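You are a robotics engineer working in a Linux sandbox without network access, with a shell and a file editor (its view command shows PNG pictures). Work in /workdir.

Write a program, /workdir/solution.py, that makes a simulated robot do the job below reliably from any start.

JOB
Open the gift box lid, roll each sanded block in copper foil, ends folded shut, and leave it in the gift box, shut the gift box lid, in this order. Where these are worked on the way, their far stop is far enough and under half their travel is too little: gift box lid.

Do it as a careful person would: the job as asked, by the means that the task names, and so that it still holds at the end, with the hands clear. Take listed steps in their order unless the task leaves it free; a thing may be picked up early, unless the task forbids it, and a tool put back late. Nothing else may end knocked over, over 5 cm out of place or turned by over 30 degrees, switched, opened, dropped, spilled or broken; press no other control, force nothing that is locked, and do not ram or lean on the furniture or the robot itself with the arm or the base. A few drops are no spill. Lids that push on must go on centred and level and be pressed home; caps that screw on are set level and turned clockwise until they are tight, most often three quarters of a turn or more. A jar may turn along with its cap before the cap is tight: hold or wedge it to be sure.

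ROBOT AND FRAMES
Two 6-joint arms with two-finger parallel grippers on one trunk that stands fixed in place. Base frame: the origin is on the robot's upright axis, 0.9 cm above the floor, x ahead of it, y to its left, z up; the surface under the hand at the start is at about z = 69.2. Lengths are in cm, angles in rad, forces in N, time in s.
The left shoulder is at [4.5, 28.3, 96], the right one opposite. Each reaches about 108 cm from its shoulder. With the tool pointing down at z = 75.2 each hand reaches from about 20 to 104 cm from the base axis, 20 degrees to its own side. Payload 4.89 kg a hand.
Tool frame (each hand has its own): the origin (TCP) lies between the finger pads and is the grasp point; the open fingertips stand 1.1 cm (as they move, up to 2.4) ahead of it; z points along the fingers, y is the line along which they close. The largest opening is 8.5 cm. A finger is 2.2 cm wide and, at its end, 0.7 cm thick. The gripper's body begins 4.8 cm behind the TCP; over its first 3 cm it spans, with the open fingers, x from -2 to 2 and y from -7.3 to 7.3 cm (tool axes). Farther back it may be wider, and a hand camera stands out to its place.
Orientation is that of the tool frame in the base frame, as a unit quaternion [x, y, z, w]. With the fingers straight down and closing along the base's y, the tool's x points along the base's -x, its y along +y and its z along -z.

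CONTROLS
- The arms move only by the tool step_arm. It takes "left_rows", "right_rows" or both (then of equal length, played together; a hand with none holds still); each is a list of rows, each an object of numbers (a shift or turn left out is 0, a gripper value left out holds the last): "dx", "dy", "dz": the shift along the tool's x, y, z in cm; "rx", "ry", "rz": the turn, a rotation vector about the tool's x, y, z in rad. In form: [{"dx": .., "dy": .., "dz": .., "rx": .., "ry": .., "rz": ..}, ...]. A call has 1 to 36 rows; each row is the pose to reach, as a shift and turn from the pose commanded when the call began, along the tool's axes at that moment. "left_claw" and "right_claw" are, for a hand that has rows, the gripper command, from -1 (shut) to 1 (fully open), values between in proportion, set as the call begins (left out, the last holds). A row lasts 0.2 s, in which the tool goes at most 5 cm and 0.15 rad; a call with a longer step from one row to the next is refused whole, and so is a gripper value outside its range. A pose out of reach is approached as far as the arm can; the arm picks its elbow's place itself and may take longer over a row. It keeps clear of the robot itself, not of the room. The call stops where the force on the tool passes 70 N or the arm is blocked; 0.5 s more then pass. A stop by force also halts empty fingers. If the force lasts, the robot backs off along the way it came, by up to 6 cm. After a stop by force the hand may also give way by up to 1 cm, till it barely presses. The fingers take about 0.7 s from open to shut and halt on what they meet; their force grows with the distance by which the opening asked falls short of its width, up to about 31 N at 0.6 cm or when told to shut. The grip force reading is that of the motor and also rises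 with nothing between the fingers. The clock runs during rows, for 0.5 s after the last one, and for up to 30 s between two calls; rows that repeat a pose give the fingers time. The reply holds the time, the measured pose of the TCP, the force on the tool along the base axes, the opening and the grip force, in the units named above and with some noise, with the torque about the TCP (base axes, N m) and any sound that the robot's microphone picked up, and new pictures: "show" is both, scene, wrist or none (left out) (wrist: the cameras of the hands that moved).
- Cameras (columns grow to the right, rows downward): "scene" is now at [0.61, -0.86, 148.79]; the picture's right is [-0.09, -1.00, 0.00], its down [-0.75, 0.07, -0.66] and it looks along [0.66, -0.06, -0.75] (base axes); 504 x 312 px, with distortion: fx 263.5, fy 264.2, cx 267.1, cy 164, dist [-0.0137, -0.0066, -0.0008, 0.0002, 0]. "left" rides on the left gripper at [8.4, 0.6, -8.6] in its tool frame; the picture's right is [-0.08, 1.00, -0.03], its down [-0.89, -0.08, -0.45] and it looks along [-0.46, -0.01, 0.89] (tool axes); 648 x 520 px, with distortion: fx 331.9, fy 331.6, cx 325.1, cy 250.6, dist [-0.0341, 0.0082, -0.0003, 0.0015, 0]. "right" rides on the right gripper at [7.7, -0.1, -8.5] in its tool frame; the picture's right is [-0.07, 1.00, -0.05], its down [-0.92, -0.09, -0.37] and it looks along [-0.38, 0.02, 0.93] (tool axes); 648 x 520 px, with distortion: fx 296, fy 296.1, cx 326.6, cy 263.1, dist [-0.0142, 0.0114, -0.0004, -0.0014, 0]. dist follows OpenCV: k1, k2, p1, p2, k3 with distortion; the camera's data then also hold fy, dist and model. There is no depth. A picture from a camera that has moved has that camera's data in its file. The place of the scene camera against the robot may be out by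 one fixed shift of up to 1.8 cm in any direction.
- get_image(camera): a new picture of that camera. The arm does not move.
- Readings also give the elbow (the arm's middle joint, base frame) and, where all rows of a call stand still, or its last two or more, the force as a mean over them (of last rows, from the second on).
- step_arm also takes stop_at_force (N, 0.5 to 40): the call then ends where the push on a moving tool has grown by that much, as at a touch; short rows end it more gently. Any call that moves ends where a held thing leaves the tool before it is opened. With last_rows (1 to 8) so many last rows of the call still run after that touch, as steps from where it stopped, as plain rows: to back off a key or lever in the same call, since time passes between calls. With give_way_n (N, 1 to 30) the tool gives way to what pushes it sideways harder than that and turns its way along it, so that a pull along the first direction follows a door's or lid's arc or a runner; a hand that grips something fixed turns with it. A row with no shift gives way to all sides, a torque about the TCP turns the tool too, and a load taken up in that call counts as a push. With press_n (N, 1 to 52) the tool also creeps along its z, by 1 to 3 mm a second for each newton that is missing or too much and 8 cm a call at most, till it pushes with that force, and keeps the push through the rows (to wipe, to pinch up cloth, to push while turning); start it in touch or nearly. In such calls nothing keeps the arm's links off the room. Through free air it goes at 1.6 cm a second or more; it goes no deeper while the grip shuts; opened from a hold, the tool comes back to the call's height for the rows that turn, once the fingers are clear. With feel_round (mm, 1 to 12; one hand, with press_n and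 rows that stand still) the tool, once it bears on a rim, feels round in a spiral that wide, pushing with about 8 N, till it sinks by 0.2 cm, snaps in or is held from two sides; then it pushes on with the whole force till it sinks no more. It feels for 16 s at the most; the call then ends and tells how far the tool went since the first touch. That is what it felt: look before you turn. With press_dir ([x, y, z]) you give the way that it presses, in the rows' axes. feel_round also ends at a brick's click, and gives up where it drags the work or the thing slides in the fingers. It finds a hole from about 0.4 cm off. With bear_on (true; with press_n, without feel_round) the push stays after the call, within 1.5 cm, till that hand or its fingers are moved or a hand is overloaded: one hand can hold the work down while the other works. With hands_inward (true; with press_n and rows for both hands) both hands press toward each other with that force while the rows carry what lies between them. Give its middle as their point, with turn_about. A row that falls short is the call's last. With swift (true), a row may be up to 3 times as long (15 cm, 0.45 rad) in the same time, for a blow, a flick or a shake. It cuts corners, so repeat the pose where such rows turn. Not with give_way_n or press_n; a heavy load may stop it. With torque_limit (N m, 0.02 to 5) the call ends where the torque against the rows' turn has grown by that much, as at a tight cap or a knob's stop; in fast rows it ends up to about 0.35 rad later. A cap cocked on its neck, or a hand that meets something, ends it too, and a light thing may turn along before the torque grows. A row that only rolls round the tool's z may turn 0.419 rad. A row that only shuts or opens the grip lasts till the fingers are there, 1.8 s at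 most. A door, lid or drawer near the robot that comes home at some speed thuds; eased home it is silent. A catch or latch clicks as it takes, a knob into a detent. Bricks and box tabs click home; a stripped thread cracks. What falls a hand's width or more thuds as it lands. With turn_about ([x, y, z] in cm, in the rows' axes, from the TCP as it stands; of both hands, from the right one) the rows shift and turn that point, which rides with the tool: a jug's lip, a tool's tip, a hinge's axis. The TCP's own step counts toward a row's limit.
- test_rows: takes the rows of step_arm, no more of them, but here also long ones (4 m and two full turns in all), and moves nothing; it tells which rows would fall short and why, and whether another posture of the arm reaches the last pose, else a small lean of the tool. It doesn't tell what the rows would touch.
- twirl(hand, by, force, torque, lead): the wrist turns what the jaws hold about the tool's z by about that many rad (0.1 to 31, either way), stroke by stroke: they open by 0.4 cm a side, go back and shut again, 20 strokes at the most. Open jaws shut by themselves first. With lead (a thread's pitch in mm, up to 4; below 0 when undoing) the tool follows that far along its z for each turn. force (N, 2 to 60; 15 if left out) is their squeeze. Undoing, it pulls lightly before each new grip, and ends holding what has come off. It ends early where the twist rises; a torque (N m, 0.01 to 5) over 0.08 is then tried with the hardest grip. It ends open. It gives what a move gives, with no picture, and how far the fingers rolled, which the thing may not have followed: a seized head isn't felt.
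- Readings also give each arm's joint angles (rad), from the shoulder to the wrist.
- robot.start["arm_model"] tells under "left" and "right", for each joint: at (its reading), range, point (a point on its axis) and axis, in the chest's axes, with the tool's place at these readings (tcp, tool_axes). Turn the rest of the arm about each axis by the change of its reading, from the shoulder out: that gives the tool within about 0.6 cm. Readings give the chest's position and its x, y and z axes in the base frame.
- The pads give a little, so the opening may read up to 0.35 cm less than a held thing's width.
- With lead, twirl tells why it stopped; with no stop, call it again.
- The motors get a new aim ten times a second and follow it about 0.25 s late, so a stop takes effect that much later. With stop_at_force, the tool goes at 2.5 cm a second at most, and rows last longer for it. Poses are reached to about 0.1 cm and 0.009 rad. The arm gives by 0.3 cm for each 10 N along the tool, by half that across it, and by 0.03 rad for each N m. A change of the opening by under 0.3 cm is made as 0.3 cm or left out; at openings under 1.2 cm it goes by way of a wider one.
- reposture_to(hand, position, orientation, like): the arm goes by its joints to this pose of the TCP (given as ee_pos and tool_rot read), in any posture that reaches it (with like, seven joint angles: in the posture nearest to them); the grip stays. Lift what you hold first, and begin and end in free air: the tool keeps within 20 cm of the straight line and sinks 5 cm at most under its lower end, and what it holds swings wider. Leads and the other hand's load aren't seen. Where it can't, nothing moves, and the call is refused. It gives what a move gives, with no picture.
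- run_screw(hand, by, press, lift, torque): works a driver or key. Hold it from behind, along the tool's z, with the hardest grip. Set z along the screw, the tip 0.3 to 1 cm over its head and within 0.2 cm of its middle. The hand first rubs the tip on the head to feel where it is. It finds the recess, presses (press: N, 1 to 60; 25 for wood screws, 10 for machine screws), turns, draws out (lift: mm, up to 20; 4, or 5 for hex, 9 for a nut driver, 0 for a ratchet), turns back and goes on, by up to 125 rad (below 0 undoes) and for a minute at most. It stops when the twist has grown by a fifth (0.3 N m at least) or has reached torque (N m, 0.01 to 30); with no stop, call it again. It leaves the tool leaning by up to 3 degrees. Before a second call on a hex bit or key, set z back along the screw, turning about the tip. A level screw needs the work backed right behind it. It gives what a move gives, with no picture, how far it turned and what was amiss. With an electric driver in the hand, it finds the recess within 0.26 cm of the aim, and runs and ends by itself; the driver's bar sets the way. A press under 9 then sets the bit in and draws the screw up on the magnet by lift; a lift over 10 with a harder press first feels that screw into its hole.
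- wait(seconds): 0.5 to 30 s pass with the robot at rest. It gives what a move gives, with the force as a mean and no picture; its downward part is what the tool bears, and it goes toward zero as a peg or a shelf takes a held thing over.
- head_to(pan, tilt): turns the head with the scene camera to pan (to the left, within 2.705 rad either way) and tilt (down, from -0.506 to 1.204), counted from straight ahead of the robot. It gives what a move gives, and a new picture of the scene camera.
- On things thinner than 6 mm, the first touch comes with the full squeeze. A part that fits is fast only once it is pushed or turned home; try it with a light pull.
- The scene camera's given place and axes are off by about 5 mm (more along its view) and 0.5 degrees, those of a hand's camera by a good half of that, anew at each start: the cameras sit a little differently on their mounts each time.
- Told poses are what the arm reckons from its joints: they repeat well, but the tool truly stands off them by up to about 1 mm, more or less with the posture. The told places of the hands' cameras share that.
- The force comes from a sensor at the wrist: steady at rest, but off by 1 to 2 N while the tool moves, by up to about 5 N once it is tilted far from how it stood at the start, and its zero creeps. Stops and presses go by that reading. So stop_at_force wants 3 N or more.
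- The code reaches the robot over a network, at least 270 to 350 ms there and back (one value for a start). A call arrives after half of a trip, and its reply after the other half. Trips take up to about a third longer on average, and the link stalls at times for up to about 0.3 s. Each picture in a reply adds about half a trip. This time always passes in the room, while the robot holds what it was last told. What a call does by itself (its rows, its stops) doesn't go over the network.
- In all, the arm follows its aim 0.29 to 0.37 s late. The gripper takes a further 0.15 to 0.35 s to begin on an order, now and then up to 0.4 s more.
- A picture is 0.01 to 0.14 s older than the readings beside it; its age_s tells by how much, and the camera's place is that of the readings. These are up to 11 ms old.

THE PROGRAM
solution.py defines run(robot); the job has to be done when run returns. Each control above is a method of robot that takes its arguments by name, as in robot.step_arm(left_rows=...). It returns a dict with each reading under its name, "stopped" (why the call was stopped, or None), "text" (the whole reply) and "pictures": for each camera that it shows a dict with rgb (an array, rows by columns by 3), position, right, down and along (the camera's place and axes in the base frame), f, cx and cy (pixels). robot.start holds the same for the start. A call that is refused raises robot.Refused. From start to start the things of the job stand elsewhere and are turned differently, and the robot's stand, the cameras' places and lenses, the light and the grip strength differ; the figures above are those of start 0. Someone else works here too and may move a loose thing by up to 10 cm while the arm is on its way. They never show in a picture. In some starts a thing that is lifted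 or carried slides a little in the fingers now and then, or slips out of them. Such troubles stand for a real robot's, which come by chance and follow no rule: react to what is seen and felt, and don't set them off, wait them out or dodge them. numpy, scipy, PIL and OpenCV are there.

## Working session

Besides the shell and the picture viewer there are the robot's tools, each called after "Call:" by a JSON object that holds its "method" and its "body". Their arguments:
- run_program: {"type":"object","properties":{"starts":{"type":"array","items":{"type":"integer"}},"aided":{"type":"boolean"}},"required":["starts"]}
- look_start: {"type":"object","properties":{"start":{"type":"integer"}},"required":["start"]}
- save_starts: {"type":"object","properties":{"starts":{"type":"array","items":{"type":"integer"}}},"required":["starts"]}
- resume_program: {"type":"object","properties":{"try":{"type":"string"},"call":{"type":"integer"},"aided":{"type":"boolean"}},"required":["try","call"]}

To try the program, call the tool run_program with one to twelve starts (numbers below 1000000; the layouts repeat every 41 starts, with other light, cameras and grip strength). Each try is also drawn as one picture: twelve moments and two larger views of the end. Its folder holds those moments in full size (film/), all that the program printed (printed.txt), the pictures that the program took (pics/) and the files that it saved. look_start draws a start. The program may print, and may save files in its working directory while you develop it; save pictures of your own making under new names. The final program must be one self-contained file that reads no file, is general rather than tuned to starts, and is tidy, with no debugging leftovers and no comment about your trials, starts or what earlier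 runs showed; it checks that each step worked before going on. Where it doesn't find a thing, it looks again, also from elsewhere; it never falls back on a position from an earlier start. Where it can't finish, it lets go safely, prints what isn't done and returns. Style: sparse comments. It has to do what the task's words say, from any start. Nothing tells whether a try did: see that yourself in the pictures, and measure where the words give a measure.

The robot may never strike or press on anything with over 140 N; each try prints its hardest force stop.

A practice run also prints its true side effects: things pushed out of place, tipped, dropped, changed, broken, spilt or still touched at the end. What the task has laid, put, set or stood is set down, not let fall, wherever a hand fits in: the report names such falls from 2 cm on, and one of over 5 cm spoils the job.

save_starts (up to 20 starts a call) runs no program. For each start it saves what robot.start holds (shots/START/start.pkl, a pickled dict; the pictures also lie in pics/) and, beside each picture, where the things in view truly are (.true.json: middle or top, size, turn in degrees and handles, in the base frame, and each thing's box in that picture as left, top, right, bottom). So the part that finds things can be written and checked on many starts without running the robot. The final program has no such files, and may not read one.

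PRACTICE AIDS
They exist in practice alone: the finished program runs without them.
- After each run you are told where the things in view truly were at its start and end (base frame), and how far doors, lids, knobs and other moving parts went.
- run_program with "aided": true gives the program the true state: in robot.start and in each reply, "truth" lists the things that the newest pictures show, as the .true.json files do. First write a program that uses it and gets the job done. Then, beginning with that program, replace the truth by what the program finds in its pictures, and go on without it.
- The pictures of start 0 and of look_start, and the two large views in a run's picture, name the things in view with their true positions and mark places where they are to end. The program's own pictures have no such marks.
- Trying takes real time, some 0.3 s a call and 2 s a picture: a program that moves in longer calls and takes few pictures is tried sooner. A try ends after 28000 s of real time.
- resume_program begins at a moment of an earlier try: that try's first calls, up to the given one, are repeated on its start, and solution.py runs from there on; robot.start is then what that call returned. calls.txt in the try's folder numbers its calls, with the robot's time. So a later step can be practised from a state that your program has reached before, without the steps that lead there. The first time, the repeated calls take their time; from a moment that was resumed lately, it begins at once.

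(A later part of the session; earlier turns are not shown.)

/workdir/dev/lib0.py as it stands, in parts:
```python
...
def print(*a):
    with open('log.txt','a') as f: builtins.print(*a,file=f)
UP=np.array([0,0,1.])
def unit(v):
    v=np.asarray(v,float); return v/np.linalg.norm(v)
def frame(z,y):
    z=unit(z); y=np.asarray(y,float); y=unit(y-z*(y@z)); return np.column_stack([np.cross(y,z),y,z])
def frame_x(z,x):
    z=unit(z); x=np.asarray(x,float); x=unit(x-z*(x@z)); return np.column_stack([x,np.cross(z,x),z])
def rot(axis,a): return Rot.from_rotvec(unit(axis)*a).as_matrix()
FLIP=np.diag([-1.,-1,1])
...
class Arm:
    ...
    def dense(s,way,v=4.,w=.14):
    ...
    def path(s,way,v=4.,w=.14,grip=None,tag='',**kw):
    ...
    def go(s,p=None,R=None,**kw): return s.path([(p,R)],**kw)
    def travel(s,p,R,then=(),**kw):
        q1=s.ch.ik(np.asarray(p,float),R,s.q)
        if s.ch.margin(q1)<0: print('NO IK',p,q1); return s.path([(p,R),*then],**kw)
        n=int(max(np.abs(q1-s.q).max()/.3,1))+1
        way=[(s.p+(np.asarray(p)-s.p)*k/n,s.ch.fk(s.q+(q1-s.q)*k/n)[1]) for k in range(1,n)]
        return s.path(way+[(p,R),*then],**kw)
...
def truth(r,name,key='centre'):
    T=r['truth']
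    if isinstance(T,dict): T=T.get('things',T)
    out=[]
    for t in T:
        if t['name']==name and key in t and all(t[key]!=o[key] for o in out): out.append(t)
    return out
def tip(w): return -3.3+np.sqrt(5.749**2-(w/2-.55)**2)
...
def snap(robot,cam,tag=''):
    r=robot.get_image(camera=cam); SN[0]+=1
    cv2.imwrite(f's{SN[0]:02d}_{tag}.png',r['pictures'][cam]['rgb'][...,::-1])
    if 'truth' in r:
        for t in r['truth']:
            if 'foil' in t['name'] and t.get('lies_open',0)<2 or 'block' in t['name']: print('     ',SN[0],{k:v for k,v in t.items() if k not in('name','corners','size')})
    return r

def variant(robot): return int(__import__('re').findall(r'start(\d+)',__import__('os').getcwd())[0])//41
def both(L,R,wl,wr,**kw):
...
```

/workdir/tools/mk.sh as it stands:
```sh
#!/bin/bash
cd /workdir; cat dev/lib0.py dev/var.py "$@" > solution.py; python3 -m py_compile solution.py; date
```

```bash
cd /workdir && cat > dev/e16.py <<'E'
def run(robot):
    V=variant(robot)
    L=Arm(robot,'left');R=Arm(robot,'right')
    def state(r):
        lid=truth(r,'gift box lid')[0]
        pv=np.array(lid['pivot']);ax=unit(lid['axis']);f=np.cross(UP,ax)
        return pv,f,np.cross(f,UP),lid['now']
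    pv,f,a,_=state(robot.start);z0=pv[2]-4.67
    if a[1]<0:a=-a
    P=lambda x,z,s=0:pv*[1,1,0]+f*x+a*s+UP*(z0+z)
    lean,mode=[(.7,'x'),(.85,'x'),(.85,'y')][V%3]
    wd=1.5 if mode=='x' else 2.2
    zB=3.35-.58/np.tan(lean)-.15-(.15 if mode=='y' else 0);sB=5.7+wd*.75
    def coin(d,rho=0,up=0):
        Q=frame_x(-UP-f*np.tan(lean),UP) if mode=='x' else frame(-UP-f*np.tan(lean),-UP)
        n=Q.T@(UP-f);t=Q.T@a
        c=np.array([1.1*np.sign(n[0]),.75*np.sign(t[1]),tip(0)]) if mode=='x' else np.array([1.1*np.sign(t[0]),.75*np.sign(n[1]),tip(0)])
        Q=rot(np.cross(UP,a),rho)@rot(np.cross(f,a),.05+.08*rho)@Q
        return P(13.5-d,zB+up,sB)-Q@c,Q
    def rep():
        lid=truth(L.r,'gift box lid')[0]
        print('LIFT',lid['now'],lid['handles'][0][2],lid['pivot'],lid['axis'],L.f,L.r['right_force'],np.round(L.mp-L.p,2),L.w,[l[:80] for l in L.r['text'].split('\n') if not l.startswith(('left','right','chest','head','time')) or 'reach' in l])
        return L.f@f
    R.travel(P(-3,14,6.2),frame(-UP,f)@FLIP,[(P(-3,4,6.2),None)],grip=0)
    Q=rot(np.cross(f,UP),.35)@R.R
    R.go(P(-.2,4.45,6.2)-Q@[0,.75*np.sign(Q[:,1]@f),tip(0)],Q,v=.5)
    L.travel(*coin(-3,0,8),[coin(-3),coin(-.4)],grip=0,v=3);rep()
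    d=0;p0=R.p.copy()
    for k in range(9):
        d+=.3
        both(L,R,L.dense([coin(d)],.15),R.dense([(p0+f*d-UP*d*.7,None)],.15))
        if rep()>52: break
    for k in range(1,8):
        L.path([coin(d,.1*k,.03*k)],w=.05);rep()
        if truth(L.r,'gift box lid')[0]['now']>2: break
    snap(robot,'left','a')
    both(L,R,L.dense([coin(-.3,.1*k)],.3),R.dense([(p0,None)],.3));rep()
    both(L,R,L.dense([coin(-3,.1*k)],.6),R.dense([(p0-f*2,None)],.6));rep()
    snap(robot,'left','b')
E
tools/mk.sh dev/e16.py
```

```text
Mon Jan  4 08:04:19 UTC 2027
```

Call:
{"method": "run_program", "body": {"starts": [20,61,102], "aided": true}}

```text
start 20: the program ran to its end; ended at 44 s after 23 calls; force stops 0; side effects: none; picture: runs/026_start20/film.png
truly, at the start (base frame, cm): gift box lid middle [71.9, 6.6, 75.3], turned to -0.0 degrees (shut 0.0, open 175.0); gift box top [72.0, 6.6, 70.2], turned -83.0 degrees; copper foil sheet middle [49.5, 20.6, 70.0], its own corners [[40.7, 29.8, 70.2], [41.3, 10.8, 70.2], [58.2, 11.4, 70.2], [57.6, 30.4, 70.2]], 100% lying open; copper foil sheet middle [50.3, -2.4, 70.0], its own corners [[41.5, 6.9, 70.2], [42.1, -12.1, 70.2], [59.1, -11.6, 70.2], [58.4, 7.4, 70.2]], 100% lying open; sanded block middle [55.8, 35.5, 70.8], turned -14.0 degrees; sanded block middle [65.9, -14.5, 70.8], turned 0.0 degrees
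truly, at the end (base frame, cm): gift box lid middle [74.2, 6.8, 75.3], turned to -0.0 degrees (shut 0.0, open 175.0); gift box top [74.3, 6.8, 70.2], turned -91.0 degrees; copper foil sheet middle [49.5, 20.6, 70.0], its own corners [[40.7, 29.8, 70.2], [41.3, 10.8, 70.2], [58.2, 11.4, 70.2], [57.6, 30.4, 70.2]], 100% lying open; copper foil sheet middle [50.3, -2.4, 70.0], its own corners [[41.5, 6.9, 70.2], [42.1, -12.1, 70.2], [59.1, -11.6, 70.2], [58.4, 7.4, 70.2]], 100% lying open; sanded block middle [55.8, 35.5, 70.8], turned -14.0 degrees; sanded block middle [65.9, -14.5, 70.8], turned 0.0 degrees; gift box middle [74.1, 6.9, 72.3], turned -91.0 degrees
truly, parts that move: gift box lid turns from 0 (shut) to 175 (open) degrees: -0 at the start, -0 to -0 on the way, -0 at the end

start 61: the program ran to its end; ended at 45 s after 23 calls; force stops 0; side effects: none; picture: runs/026_start61/film.png
truly, at the start (base frame, cm): gift box lid middle [71.9, 6.6, 75.3], turned to -0.0 degrees (shut 0.0, open 175.0); gift box top [72.0, 6.6, 70.2], turned -83.0 degrees; copper foil sheet middle [49.5, 20.6, 70.0], its own corners [[40.7, 29.8, 70.2], [41.3, 10.8, 70.2], [58.2, 11.4, 70.2], [57.6, 30.4, 70.2]], 100% lying open; copper foil sheet middle [50.3, -2.4, 70.0], its own corners [[41.5, 6.9, 70.2], [42.1, -12.1, 70.2], [59.1, -11.6, 70.2], [58.4, 7.4, 70.2]], 100% lying open; sanded block middle [55.8, 35.5, 70.8], turned -14.0 degrees; sanded block middle [65.9, -14.5, 70.8], turned 0.0 degrees; gift box middle [71.8, 6.6, 72.3], turned -83.0 degrees
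truly, at the end (base frame, cm): gift box lid middle [74.4, 6.8, 75.3], turned to -0.0 degrees (shut 0.0, open 175.0); gift box top [74.5, 6.8, 70.2], turned -92.0 degrees; copper foil sheet middle [49.5, 20.6, 70.0], its own corners [[40.7, 29.8, 70.2], [41.3, 10.8, 70.2], [58.2, 11.4, 70.2], [57.6, 30.4, 70.2]], 100% lying open; copper foil sheet middle [50.3, -2.4, 70.0], its own corners [[41.5, 6.9, 70.2], [42.1, -12.1, 70.2], [59.1, -11.6, 70.2], [58.4, 7.4, 70.2]], 100% lying open; sanded block middle [55.8, 35.5, 70.8], turned -14.0 degrees; sanded block middle [65.9, -14.5, 70.8], turned 0.0 degrees; gift box middle [74.3, 6.8, 72.3], turned -92.0 degrees
truly, parts that move: gift box lid turns from 0 (shut) to 175 (open) degrees: -0 at the start, -0 to -0 on the way, -0 at the end

start 102: the program ran to its end; ended at 43 s after 23 calls; force stops 0; side effects: none; picture: runs/026_start102/film.png
truly, at the start (base frame, cm): gift box lid middle [71.9, 6.6, 75.3], turned to -0.0 degrees (shut 0.0, open 175.0); gift box top [72.0, 6.6, 70.2], turned -83.0 degrees; copper foil sheet middle [49.5, 20.6, 70.0], its own corners [[40.7, 29.8, 70.2], [41.3, 10.8, 70.2], [58.2, 11.4, 70.2], [57.6, 30.4, 70.2]], 100% lying open; copper foil sheet middle [50.3, -2.4, 70.0], its own corners [[41.5, 6.9, 70.2], [42.1, -12.1, 70.2], [59.1, -11.6, 70.2], [58.4, 7.4, 70.2]], 100% lying open; sanded block middle [55.8, 35.5, 70.8], turned -14.0 degrees; sanded block middle [65.9, -14.5, 70.8], turned 0.0 degrees
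truly, at the end (base frame, cm): gift box lid middle [74.4, 6.6, 75.3], turned to -0.0 degrees (shut 0.0, open 175.0); gift box top [74.5, 6.6, 70.2], turned -90.0 degrees; copper foil sheet middle [49.5, 20.6, 70.0], its own corners [[40.7, 29.8, 70.2], [41.3, 10.8, 70.2], [58.2, 11.4, 70.2], [57.6, 30.4, 70.2]], 100% lying open; copper foil sheet middle [50.3, -2.4, 70.0], its own corners [[41.5, 6.9, 70.2], [42.1, -12.1, 70.2], [59.1, -11.6, 70.2], [58.4, 7.4, 70.2]], 100% lying open; sanded block middle [55.8, 35.5, 70.8], turned -14.0 degrees; sanded block middle [65.9, -14.5, 70.8], turned 0.0 degrees; gift box middle [74.3, 6.6, 72.3], turned -90.0 degrees
truly, parts that move: gift box lid turns from 0 (shut) to 175 (open) degrees: -0 at the start, -0 to -0 on the way, -0 at the end
```

```bash
cd /workdir && for s in 20 61 102; do echo == $s; grep LIFT runs/026_start$s/log.txt | cut -c6-200 | tr -s ' '; done
```

```text
== 20
-0.0 75.0 [78.9, 7.5, 74.6] [-0.13, 0.99, 0.0] [-1.7 -0.8 1.4] [0.1, 0.1, 0.3] [ 0.05 -0.01 -0.05] 0.0 []
-0.0 75.0 [79.1, 7.4, 74.6] [-0.12, 0.99, 0.0] [-1.9 -0.4 2.1] [0.1, 0.5, 0.6] [ 0.01 0. -0.05] 0.0 []
-0.0 75.0 [79.3, 7.4, 74.6] [-0.11, 0.99, 0.0] [-1.4 -0.4 2.3] [0.2, 0.2, 0.5] [-0.03 -0.01 -0.03] 0.0 []
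-0.0 75.0 [79.5, 7.3, 74.6] [-0.09, 1.0, 0.0] [-1.7 -0.6 2.1] [0.6, 0.4, 0.4] [-0.03 -0.02 -0.03] 0.0 []
-0.0 75.0 [79.7, 7.2, 74.6] [-0.08, 1.0, 0.0] [-1.6 -1. 1.7] [0.3, 0.0, 0.3] [-0.03 -0.02 -0.01] 0.0 []
-0.0 75.0 [80.0, 7.0, 74.6] [-0.06, 1.0, 0.0] [-2.7 -1.2 1.5] [0.7, 0.3, 0.4] [ 0.02 -0.02 0. ] 0.0 []
-0.0 75.0 [80.2, 6.9, 74.6] [-0.05, 1.0, 0.0] [-2. -0.9 1.8] [0.8, 0.2, 0.4] [-0.01 -0.03 0.04] 0.0 []
-0.0 75.0 [80.5, 6.8, 74.6] [-0.04, 1.0, 0.0] [-1.9 -0.9 1.3] [0.4, 0.2, 0.6] [ 0.03 -0.05 0.05] 0.0 []
-0.0 75.0 [80.7, 6.7, 74.6] [-0.03, 1.0, 0.0] [-2.2 -0.8 2.1] [0.7, 0.0, 0.4] [ 0.03 -0.07 0.05] 0.0 []
-0.0 75.0 [81.0, 6.6, 74.6] [-0.01, 1.0, 0.0] [-2.5 -1.2 2. ] [0.4, 0.2, 0.1] [ 0.02 -0.06 0.03] 0.0 []
-0.0 75.0 [81.0, 6.6, 74.6] [-0.01, 1.0, 0.0] [-1.8 -0.8 1.6] [0.4, -0.1, 0.1] [ 0.03 -0.06 0.02] 0.0 []
-0.0 75.0 [81.0, 6.6, 74.6] [-0.01, 1.0, 0.0] [-2. -1.2 2.2] [0.6, 0.2, 0.4] [ 0.01 -0.07 0.06] 0.0 []
-0.0 75.0 [81.1, 6.6, 74.6] [0.0, 1.0, 0.0] [-1.2 -0.7 2. ] [0.7, 0.1, 0.3] [-0. -0.03 0.02] 0.0 []
0.0 75.0 [81.1, 6.7, 74.6] [0.0, 1.0, 0.0] [-1.9 -0.4 1.4] [0.9, 0.4, 0.1] [-0.01 0.02 0. ] 0.0 []
0.0 75.1 [81.1, 6.7, 74.6] [0.0, 1.0, 0.0] [-1.6 -1. 1.9] [0.8, 0.3, 0.2] [-0. -0.05 0.02] 0.0 []
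-0.0 75.0 [81.1, 6.7, 74.6] [0.01, 1.0, 0.0] [-1.6 -0.2 2.2] [0.8, 0.3, 0.3] [-0.02 -0.05 0.02] 0.0 []
-0.0 75.0 [81.2, 6.7, 74.6] [0.02, 1.0, 0.0] [-1.5 -0.4 2.2] [0.7, 0.2, 0.0] [-0.05 -0.05 0.04] 0.0 []
-0.0 75.0 [81.2, 6.7, 74.6] [0.02, 1.0, 0.0] [-1.3 -0.3 2.4] [-0.2, 0.2, 0.3] [ 0.03 -0.1 -0.01] 0.0 []
-0.0 75.0 [81.2, 6.7, 74.6] [0.02, 1.0, 0.0] [-1.4 -0.1 1.6] [0.0, 0.5, 0.6] [0. 0. 0.] 0.0 ['right hand out of reach, approached as far as the arm can: row 2 (row 2: joint 3']
== 61
-0.0 75.0 [78.9, 7.5, 74.6] [-0.13, 0.99, 0.0] [ 5.5 2.3 -3.8] [-1.2, -0.3, -0.5] [0.02 0.02 0.03] 0.0 []
-0.0 75.0 [79.2, 7.4, 74.6] [-0.11, 0.99, 0.0] [ 5.5 1.9 -4.2] [-0.3, 0.0, -0.2] [ 0.07 -0.02 0.02] 0.0 []
-0.0 75.0 [79.4, 7.3, 74.6] [-0.1, 1.0, 0.0] [ 5.3 2.2 -3.6] [-0.2, -0.3, -0.3] [ 0.07 -0.01 0.03] 0.0 []
-0.0 75.0 [79.6, 7.2, 74.6] [-0.09, 1.0, 0.0] [ 5.8 2.5 -4. ] [0.1, 0.1, -0.5] [ 0.07 -0.02 0.02] 0.0 []
-0.0 75.0 [79.9, 7.1, 74.6] [-0.07, 1.0, 0.0] [ 6.3 2.6 -4.3] [0.3, 0.0, 0.3] [ 0.08 -0.03 0.03] 0.0 []
-0.0 75.0 [80.1, 7.0, 74.6] [-0.06, 1.0, 0.0] [ 5.4 2.5 -4.1] [0.2, 0.1, -1.0] [ 0.07 -0.05 0.04] 0.0 []
-0.0 75.0 [80.4, 6.9, 74.6] [-0.05, 1.0, 0.0] [ 5.3 2.8 -4. ] [0.3, -0.1, -0.1] [ 0.05 -0.02 0.05] 0.0 []
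-0.0 75.0 [80.6, 6.8, 74.6] [-0.03, 1.0, 0.0] [ 5.6 2.2 -3.7] [-0.3, -0.1, -1.1] [ 0.09 -0.05 0.05] 0.0 []
-0.0 75.0 [80.8, 6.7, 74.6] [-0.02, 1.0, 0.0] [ 5.7 2.6 -4.2] [0.3, 0.9, -0.6] [ 0.08 -0.06 0.07] 0.0 []
-0.0 75.0 [81.1, 6.6, 74.6] [-0.01, 1.0, 0.0] [ 5.5 2.4 -4. ] [-0.3, 0.1, -0.1] [ 0.08 -0.06 0.04] 0.0 []
-0.0 75.0 [81.1, 6.6, 74.6] [0.0, 1.0, 0.0] [ 6. 2.2 -4.2] [-0.4, 0.1, -0.2] [ 0.09 -0.05 -0.02] 0.0 []
-0.0 75.0 [81.2, 6.6, 74.6] [0.01, 1.0, 0.0] [ 6. 2.1 -3.8] [-0.5, 0.1, -0.1] [ 0.08 -0.02 0.05] 0.0 []
-0.0 75.0 [81.2, 6.6, 74.6] [0.01, 1.0, 0.0] [ 6.2 3. -4.1] [-0.4, 0.1, -0.2] [ 0.08 -0.05 -0.02] 0.0 []
-0.0 75.0 [81.3, 6.6, 74.6] [0.01, 1.0, 0.0] [ 6.1 2.3 -4. ] [-0.2, 0.1, 0.0] [ 0.1 -0.09 -0.02] 0.0 []
-0.0 75.0 [81.4, 6.6, 74.6] [0.02, 1.0, 0.0] [ 6. 2.8 -4.1] [-0.4, -0.2, -0.1] [ 0.05 -0.04 -0.03] 0.0 []
-0.0 75.0 [81.4, 6.6, 74.6] [0.03, 1.0, 0.0] [ 6.5 2.8 -4.5] [-0.5, -0.2, -0.4] [ 0.07 -0.05 0. ] 0.0 []
-0.0 75.0 [81.4, 6.6, 74.6] [0.03, 1.0, 0.0] [ 6.6 2.9 -5. ] [-0.2, 0.2, 0.0] [0. 0. 0.] 0.0 ['the left forearm leant on something, up to 62 N', 'hardest press of base, trunk or arm so far: 61 N
-0.0 75.0 [81.4, 6.6, 74.6] [0.03, 1.0, 0.0] [ 6.9 2.9 -4.6] [-0.3, 0.5, 0.1] [0. 0. 0.] 0.0 ['the left forearm leant on something, up to 78 N', 'hardest press of base, trunk or arm so far: 76 N
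-0.0 75.0 [81.4, 6.6, 74.6] [0.03, 1.0, 0.0] [ 6.8 3. -4.5] [-0.5, -0.2, -0.5] [0. 0. 0.] 0.0 ['right hand out of reach, approached as far as the arm can: row 3 (row 3: joint 3', 'hardest press
== 102
-0.0 75.0 [78.9, 7.5, 74.6] [-0.13, 0.99, 0.0] [-1.1 -1.5 1.4] [0.5, 0.2, 0.0] [ 0.09 -0.02 -0.04] 0.0 []
0.0 75.0 [79.4, 7.3, 74.6] [-0.1, 0.99, 0.0] [-0.7 -2.1 1.2] [0.5, 0.1, -0.3] [0.06 0.03 0. ] 0.0 []
-0.0 75.0 [79.7, 7.2, 74.6] [-0.09, 1.0, 0.0] [-1.1 -1.7 1.2] [0.0, 0.5, -0.1] [0.1 0. 0. ] 0.0 []
-0.0 75.0 [79.9, 7.1, 74.6] [-0.08, 1.0, 0.0] [-1.2 -1.5 1.5] [0.2, 0.1, 0.3] [ 0.1 -0.01 0.01] 0.0 []
-0.0 75.0 [80.1, 7.0, 74.6] [-0.06, 1.0, 0.0] [-1.2 -1.7 1. ] [0.1, 0.2, 0.8] [ 0.09 -0.02 0.01] 0.0 []
-0.0 75.0 [80.4, 6.9, 74.6] [-0.05, 1.0, 0.0] [-1.6 -1.7 1.5] [-0.1, 0.4, 0.1] [ 0.05 -0.07 0.02] 0.0 []
-0.0 75.0 [80.6, 6.8, 74.6] [-0.04, 1.0, 0.0] [-0.9 -1.4 1.3] [0.6, 0.3, 0.1] [ 0.08 -0.07 0.02] 0.0 []
-0.0 75.0 [80.9, 6.7, 74.6] [-0.03, 1.0, 0.0] [-1.3 -1.7 1.6] [0.8, 0.2, -0.1] [ 0.1 -0.09 0.02] 0.0 []
0.0 75.0 [81.1, 6.7, 74.6] [-0.01, 1.0, 0.0] [-1.1 -1.4 0.9] [0.4, 0.1, 0.0] [ 0.07 -0.01 0.02] 0.0 []
-0.0 75.0 [81.3, 6.6, 74.6] [0.0, 1.0, 0.0] [-1.4 -1.3 1.1] [0.7, -0.2, 0.0] [ 0.07 -0.01 0.01] 0.0 []
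-0.0 75.0 [81.3, 6.6, 74.6] [0.0, 1.0, 0.0] [-1.5 -1.8 1.5] [0.7, -0.1, 0.1] [ 0.07 -0.08 0.02] 0.0 []
-0.0 75.0 [81.4, 6.5, 74.6] [0.0, 1.0, 0.0] [-0.6 -1.9 1.2] [0.4, -0.3, -0.1] [ 0.1 -0.06 0.05] 0.0 []
-0.0 75.0 [81.4, 6.5, 74.6] [0.0, 1.0, 0.0] [-0.8 -1.4 1.2] [0.6, -0.5, 0.0] [0.12 0. 0.05] 0.0 []
-0.0 75.0 [81.4, 6.5, 74.6] [0.0, 1.0, 0.0] [-1.4 -1.5 1.9] [0.4, -0.1, 0.0] [ 0.11 -0. -0.04] 0.0 []
-0.0 75.0 [81.4, 6.5, 74.6] [0.0, 1.0, 0.0] [-1.2 -1.3 1.7] [0.8, -0.4, 0.3] [ 0.09 -0.09 0.02] 0.0 []
-0.0 75.0 [81.4, 6.5, 74.6] [0.0, 1.0, 0.0] [-0.2 -1.3 1.2] [0.2, -0.2, 0.3] [ 0.09 0. -0.03] 0.0 []
-0.0 75.0 [81.4, 6.5, 74.6] [0.0, 1.0, 0.0] [-0.6 -1.4 1.3] [0.3, 0.1, -0.1] [0. 0. 0.] 0.0 ['the left forearm leant on something, up to 77 N', 'hardest press of base, trunk or arm so far: 76 N'
-0.0 75.0 [81.4, 6.5, 74.6] [0.0, 1.0, 0.0] [-0.8 -2.1 1.3] [0.2, 0.3, 0.1] [0. 0. 0.] 0.0 ['the left forearm leant on something, up to 76 N', 'hardest press of base, trunk or arm so far: 76 N',
-0.0 75.0 [81.4, 6.5, 74.6] [0.0, 1.0, 0.0] [-0.4 -1.8 1.7] [0.0, 0.4, -0.3] [0. 0. 0.] 0.0 ['right hand out of reach, approached as far as the arm can: row 2 (row 2: joint 3', 'hardest press of
```

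```bash
cd /workdir && cat dev/lib0.py && cat dev/var.py && cat dev/e16.py && cat tools/mk.sh
```

```text
import numpy as np, cv2, json, time
from scipy.spatial.transform import Rotation as Rot, Slerp
import builtins
def print(*a):
    with open('log.txt','a') as f: builtins.print(*a,file=f)
UP=np.array([0,0,1.])
def unit(v):
    v=np.asarray(v,float); return v/np.linalg.norm(v)
def frame(z,y):
    z=unit(z); y=np.asarray(y,float); y=unit(y-z*(y@z)); return np.column_stack([np.cross(y,z),y,z])
def frame_x(z,x):
    z=unit(z); x=np.asarray(x,float); x=unit(x-z*(x@z)); return np.column_stack([x,np.cross(z,x),z])
def rot(axis,a): return Rot.from_rotvec(unit(axis)*a).as_matrix()
FLIP=np.diag([-1.,-1,1])
def rodr(k,a):
    K=np.array([[0,-k[2],k[1]],[k[2],0,-k[0]],[-k[1],k[0],0]]); return np.eye(3)+np.sin(a)*K+(1-np.cos(a))*K@K
class Chain:
    def __init__(s,start,side):
        m=start['arm_model'][side]; k=[0,1,3,4,5,6]; s.k=k
        C=np.array(start['chest axes'],float).T; o=np.array(start['chest position'],float)
        s.q0=np.array(m['at'])[k]; s.lim=np.array(m['range'])[k]
        s.pt=np.array(m['point'])[k]@C.T+o; s.ax=np.array([unit(C@v) for v in np.array(m['axis'])[k]])
        s.p0=C@np.array(m['tcp'])+o; s.R0=C@Rot.from_matrix(np.array(m['tool_axes']).T).as_matrix()
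    def fk(s,q):
        R=np.eye(3);t=np.zeros(3);P=[];A=[]
        for i in range(6):
            P.append(R@s.pt[i]+t);A.append(R@s.ax[i])
            Q=rodr(s.ax[i],q[i]-s.q0[i]); t=t+R@(s.pt[i]-Q@s.pt[i]); R=R@Q
        return R@s.p0+t,R@s.R0,np.array(P),np.array(A)
    def ik(s,p,R,q):
        q=np.array(q,float)
        for _ in range(60):
            p1,R1,P,A=s.fk(q); e=np.r_[(p-p1)/30,Rot.from_matrix(R@R1.T).as_rotvec()]
            if e@e<1e-7:
                q[5]=(q[5]+np.pi)%(2*np.pi)-np.pi
                return q
            J=np.vstack([np.cross(A,p1-P).T/30,A.T])
            d=J.T@np.linalg.solve(J@J.T+1e-3*np.eye(6),e); q+=d*min(1,.5/np.abs(d).max())
        return None
    def margin(s,q): return -1 if q is None else min((q-s.lim[:,0]).min(),(s.lim[:,1]-q).min())
class Arm:
    def __init__(s,robot,side):
        s.robot=robot; s.side=side; s.ch=Chain(robot.start if 'arm_model' in robot.start else START0,side); s.take(robot.start); s.sync()
    def take(s,r):
        s.r=r; s.mp=np.array(r[s.side+'_ee_pos'],float); s.mR=Rot.from_quat(r[s.side+'_tool_rot']).as_matrix()
        s.q=np.array(r[s.side+'_joint angles'])[s.ch.k]; s.f=np.array(r[s.side+'_force']); s.w=r[s.side+'_gripper_width']
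    def sync(s): s.p=s.mp.copy(); s.R=s.mR.copy()
    def rows(s,poses):
        out=[]
        for p,R in poses:
            d=s.R.T@(p-s.p); w=Rot.from_matrix(s.R.T@R).as_rotvec()
            out.append(dict(zip(('dx','dy','dz','rx','ry','rz'),map(float,(*d,*w)))))
        return out
    def dense(s,way,v=4.,w=.14):
        p0,R0=s.p,s.R; out=[]
        for p,R in way:
            p=p0 if p is None else np.asarray(p,float); R=R0 if R is None else R
            rv=Rot.from_matrix(R0.T@R).as_rotvec()
            n=max(1,int(np.ceil(max(np.linalg.norm(p-p0)/v,np.linalg.norm(rv)/w))))
            out+=[(p0+(p-p0)*k/n,R0@Rot.from_rotvec(rv*k/n).as_matrix()) for k in range(1,n+1)]
            p0,R0=p,R
        return out
    def path(s,way,v=4.,w=.14,grip=None,tag='',**kw):
        poses=s.dense(way,v,w)
        while poses:
            part,poses=poses[:36],poses[36:]
            a={s.side+'_rows':s.rows(part)}
            if grip is not None: a[s.side+'_claw']=float(np.clip(grip/4.25-1,-1,1))
            k=dict(kw)
            if poses: k.pop('show',None)
            r=s.robot.step_arm(**a,**k); s.take(r)
            if r['stopped'] or 'press_n' in kw or 'give_way_n' in kw or 'out of reach' in r['text']: s.sync(); print('   TEXT',[l for l in r['text'].split('\n') if not l.startswith(('left','right','chest','head','time'))])
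            else: s.p,s.R=part[-1]
            print(f"[{r['time_s']:.1f}] {s.side} {tag} p={s.mp} err={np.round(s.mp-part[-1][0],2)} f={s.f} w={s.w} gf={r[s.side+'_grip_force']} stop={(r['stopped'] or '')[:90]}", [l for l in r['text'].split('\n') if 'sound' in l.lower() or 'heard' in l.lower()] or '')
            if r['stopped'] or 'out of reach' in r['text']: break
        return r
    def go(s,p=None,R=None,**kw): return s.path([(p,R)],**kw)
    def travel(s,p,R,then=(),**kw):
        q1=s.ch.ik(np.asarray(p,float),R,s.q)
        if s.ch.margin(q1)<0: print('NO IK',p,q1); return s.path([(p,R),*then],**kw)
        n=int(max(np.abs(q1-s.q).max()/.3,1))+1
        way=[(s.p+(np.asarray(p)-s.p)*k/n,s.ch.fk(s.q+(q1-s.q)*k/n)[1]) for k in range(1,n)]
        return s.path(way+[(p,R),*then],**kw)
    def grip(s,w,**kw): return s.path([(None,None)],grip=w,**kw)
def truth(r,name,key='centre'):
    T=r['truth']
    if isinstance(T,dict): T=T.get('things',T)
    out=[]
    for t in T:
        if t['name']==name and key in t and all(t[key]!=o[key] for o in out): out.append(t)
    return out
def tip(w): return -3.3+np.sqrt(5.749**2-(w/2-.55)**2)
def watch(A,target,frm,dist=9,elev=.6,**kw):
    d=unit(np.array([*unit(frm[:2])*np.cos(elev),np.sin(elev)]))
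    R=frame_x(-d,UP)
    return A.travel(np.array(target)+d*dist-R[:,0]*0,R,**kw)
SN=[0]
def snap(robot,cam,tag=''):
    r=robot.get_image(camera=cam); SN[0]+=1
    cv2.imwrite(f's{SN[0]:02d}_{tag}.png',r['pictures'][cam]['rgb'][...,::-1])
    if 'truth' in r:
        for t in r['truth']:
            if 'foil' in t['name'] and t.get('lies_open',0)<2 or 'block' in t['name']: print('     ',SN[0],{k:v for k,v in t.items() if k not in('name','corners','size')})
    return r

def variant(robot): return int(__import__('re').findall(r'start(\d+)',__import__('os').getcwd())[0])//41
def both(L,R,wl,wr,**kw):
    n=max(len(wl),len(wr));wl=wl+[wl[-1]]*(n-len(wl));wr=wr+[wr[-1]]*(n-len(wr))
    for i in range(0,n,36):
        a,b=wl[i:i+36],wr[i:i+36]
        r=L.robot.step_arm(**{L.side+'_rows':L.rows(a),R.side+'_rows':R.rows(b)},**kw)
        for A,w in((L,a),(R,b)):
            A.take(r)
            if r['stopped'] or 'out of reach' in r['text']: A.sync();print('   TEXT',[l for l in r['text'].split('\n') if not l.startswith(('left','right','chest','head','time'))])
            else: A.p,A.R=w[-1]
            print(f"[{r['time_s']:.1f}] both {A.side} p={A.mp} err={np.round(A.mp-w[-1][0],2)} f={A.f} w={A.w} stop={(r['stopped'] or '')[:90]}")
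        if r['stopped']: break
    return r
VAR={332.1: 0, 355.0: 1, 329.4: 2, 344.4: 3, 328.0: 4, 307.6: 5, 325.0: 6, 350.8: 7}
START0={'arm_model': {'left': {'at': [0.09407, 0.3002, 0.0, 1.38649, 1.68721, 1.57062, 0.0925], 'range': [[-2.96706, 2.96706], [-1.65806, 1.95477], [0.0, 0.0], [0.03491, 2.86234], [-1.15192, 4.76475], [-2.96706, 2.96706], [-3.05433, 3.05433]], 'point': [[6.0, 42.0, 0.0], [4.7, 28.26, 0.0], [4.7, 28.26, 0.0], [18.45, 40.12, 40.6], [57.21, 36.46, 36.07], [56.02, 23.82, 36.07], [65.98, 22.88, 26.07]], 'axis': [[0.0, 0.0, -1.0], [0.094, 0.9956, 0.0], [0.0, 0.0, 0.0], [0.094, 0.9956, 0.0], [-0.094, -0.9956, 0.0], [0.9956, -0.094, 0.0006], [-0.0005, 0.0003, 1.0]], 'slides': [False, False, False, False, False, False, False], 'tcp': [65.99, 22.87, 11.87], 'tool_axes': [[-1.0, 0.0016, -0.0005], [0.0016, 1.0, -0.0003], [0.0005, -0.0003, -1.0]]}, 'right': {'at': [0.07348, -0.09215, 0.0, 1.7668, 1.67517, 1.5708, 0.074], 'range': [[-2.96706, 2.96706], [-1.65806, 1.95477], [0.0, 0.0], [0.03491, 2.86234], [-1.15192, 4.76475], [-2.96706, 2.96706], [-3.05433, 3.05433]], 'point': [[6.0, -42.0, 0.0], [4.99, -28.24, 0.0], [4.99, -28.24, 0.0], [2.05, -41.59, 42.32], [40.93, -38.73, 38.26], [40.0, -26.06, 38.26], [49.98, -25.33, 28.26]], 'axis': [[0.0, 0.0, 1.0], [-0.0734, 0.9973, 0.0], [0.0, 0.0, 0.0], [-0.0734, 0.9973, 0.0], [0.0734, -0.9973, 0.0], [-0.9973, -0.0734, -0.0005], [0.0005, 0.0001, -1.0]], 'slides': [False, False, False, False, False, False, False], 'tcp': [49.98, -25.33, 14.06], 'tool_axes': [[-1.0, 0.0005, -0.0005], [0.0005, 1.0, 0.0001], [0.0005, 0.0001, -1.0]]}}, 'chest axes': [[1.0, -0.0005, 0.0], [0.0005, 1.0, 0.0], [0.0, 0.0, 1.0]], 'chest position': [-0.0, -0.01, 96.01]}
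def run(robot):
    V=variant(robot)
    L=Arm(robot,'left');R=Arm(robot,'right')
    def state(r):
        lid=truth(r,'gift box lid')[0]
        pv=np.array(lid['pivot']);ax=unit(lid['axis']);f=np.cross(UP,ax)
        return pv,f,np.cross(f,UP),lid['now']
    pv,f,a,_=state(robot.start);z0=pv[2]-4.67
    if a[1]<0:a=-a
    P=lambda x,z,s=0:pv*[1,1,0]+f*x+a*s+UP*(z0+z)
    lean,mode=[(.7,'x'),(.85,'x'),(.85,'y')][V%3]
    wd=1.5 if mode=='x' else 2.2
    zB=3.35-.58/np.tan(lean)-.15-(.15 if mode=='y' else 0);sB=5.7+wd*.75
    def coin(d,rho=0,up=0):
        Q=frame_x(-UP-f*np.tan(lean),UP) if mode=='x' else frame(-UP-f*np.tan(lean),-UP)
        n=Q.T@(UP-f);t=Q.T@a
        c=np.array([1.1*np.sign(n[0]),.75*np.sign(t[1]),tip(0)]) if mode=='x' else np.array([1.1*np.sign(t[0]),.75*np.sign(n[1]),tip(0)])
        Q=rot(np.cross(UP,a),rho)@rot(np.cross(f,a),.05+.08*rho)@Q
        return P(13.5-d,zB+up,sB)-Q@c,Q
    def rep():
        lid=truth(L.r,'gift box lid')[0]
        print('LIFT',lid['now'],lid['handles'][0][2],lid['pivot'],lid['axis'],L.f,L.r['right_force'],np.round(L.mp-L.p,2),L.w,[l[:80] for l in L.r['text'].split('\n') if not l.startswith(('left','right','chest','head','time')) or 'reach' in l])
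        return L.f@f
    R.travel(P(-3,14,6.2),frame(-UP,f)@FLIP,[(P(-3,4,6.2),None)],grip=0)
    Q=rot(np.cross(f,UP),.35)@R.R
    R.go(P(-.2,4.45,6.2)-Q@[0,.75*np.sign(Q[:,1]@f),tip(0)],Q,v=.5)
    L.travel(*coin(-3,0,8),[coin(-3),coin(-.4)],grip=0,v=3);rep()
    d=0;p0=R.p.copy()
    for k in range(9):
        d+=.3
        both(L,R,L.dense([coin(d)],.15),R.dense([(p0+f*d-UP*d*.7,None)],.15))
        if rep()>52: break
    for k in range(1,8):
        L.path([coin(d,.1*k,.03*k)],w=.05);rep()
        if truth(L.r,'gift box lid')[0]['now']>2: break
    snap(robot,'left','a')
    both(L,R,L.dense([coin(-.3,.1*k)],.3),R.dense([(p0,None)],.3));rep()
    both(L,R,L.dense([coin(-3,.1*k)],.6),R.dense([(p0-f*2,None)],.6));rep()
    snap(robot,'left','b')
#!/bin/bash
cd /workdir; cat dev/lib0.py dev/var.py "$@" > solution.py; python3 -m py_compile solution.py; date
```

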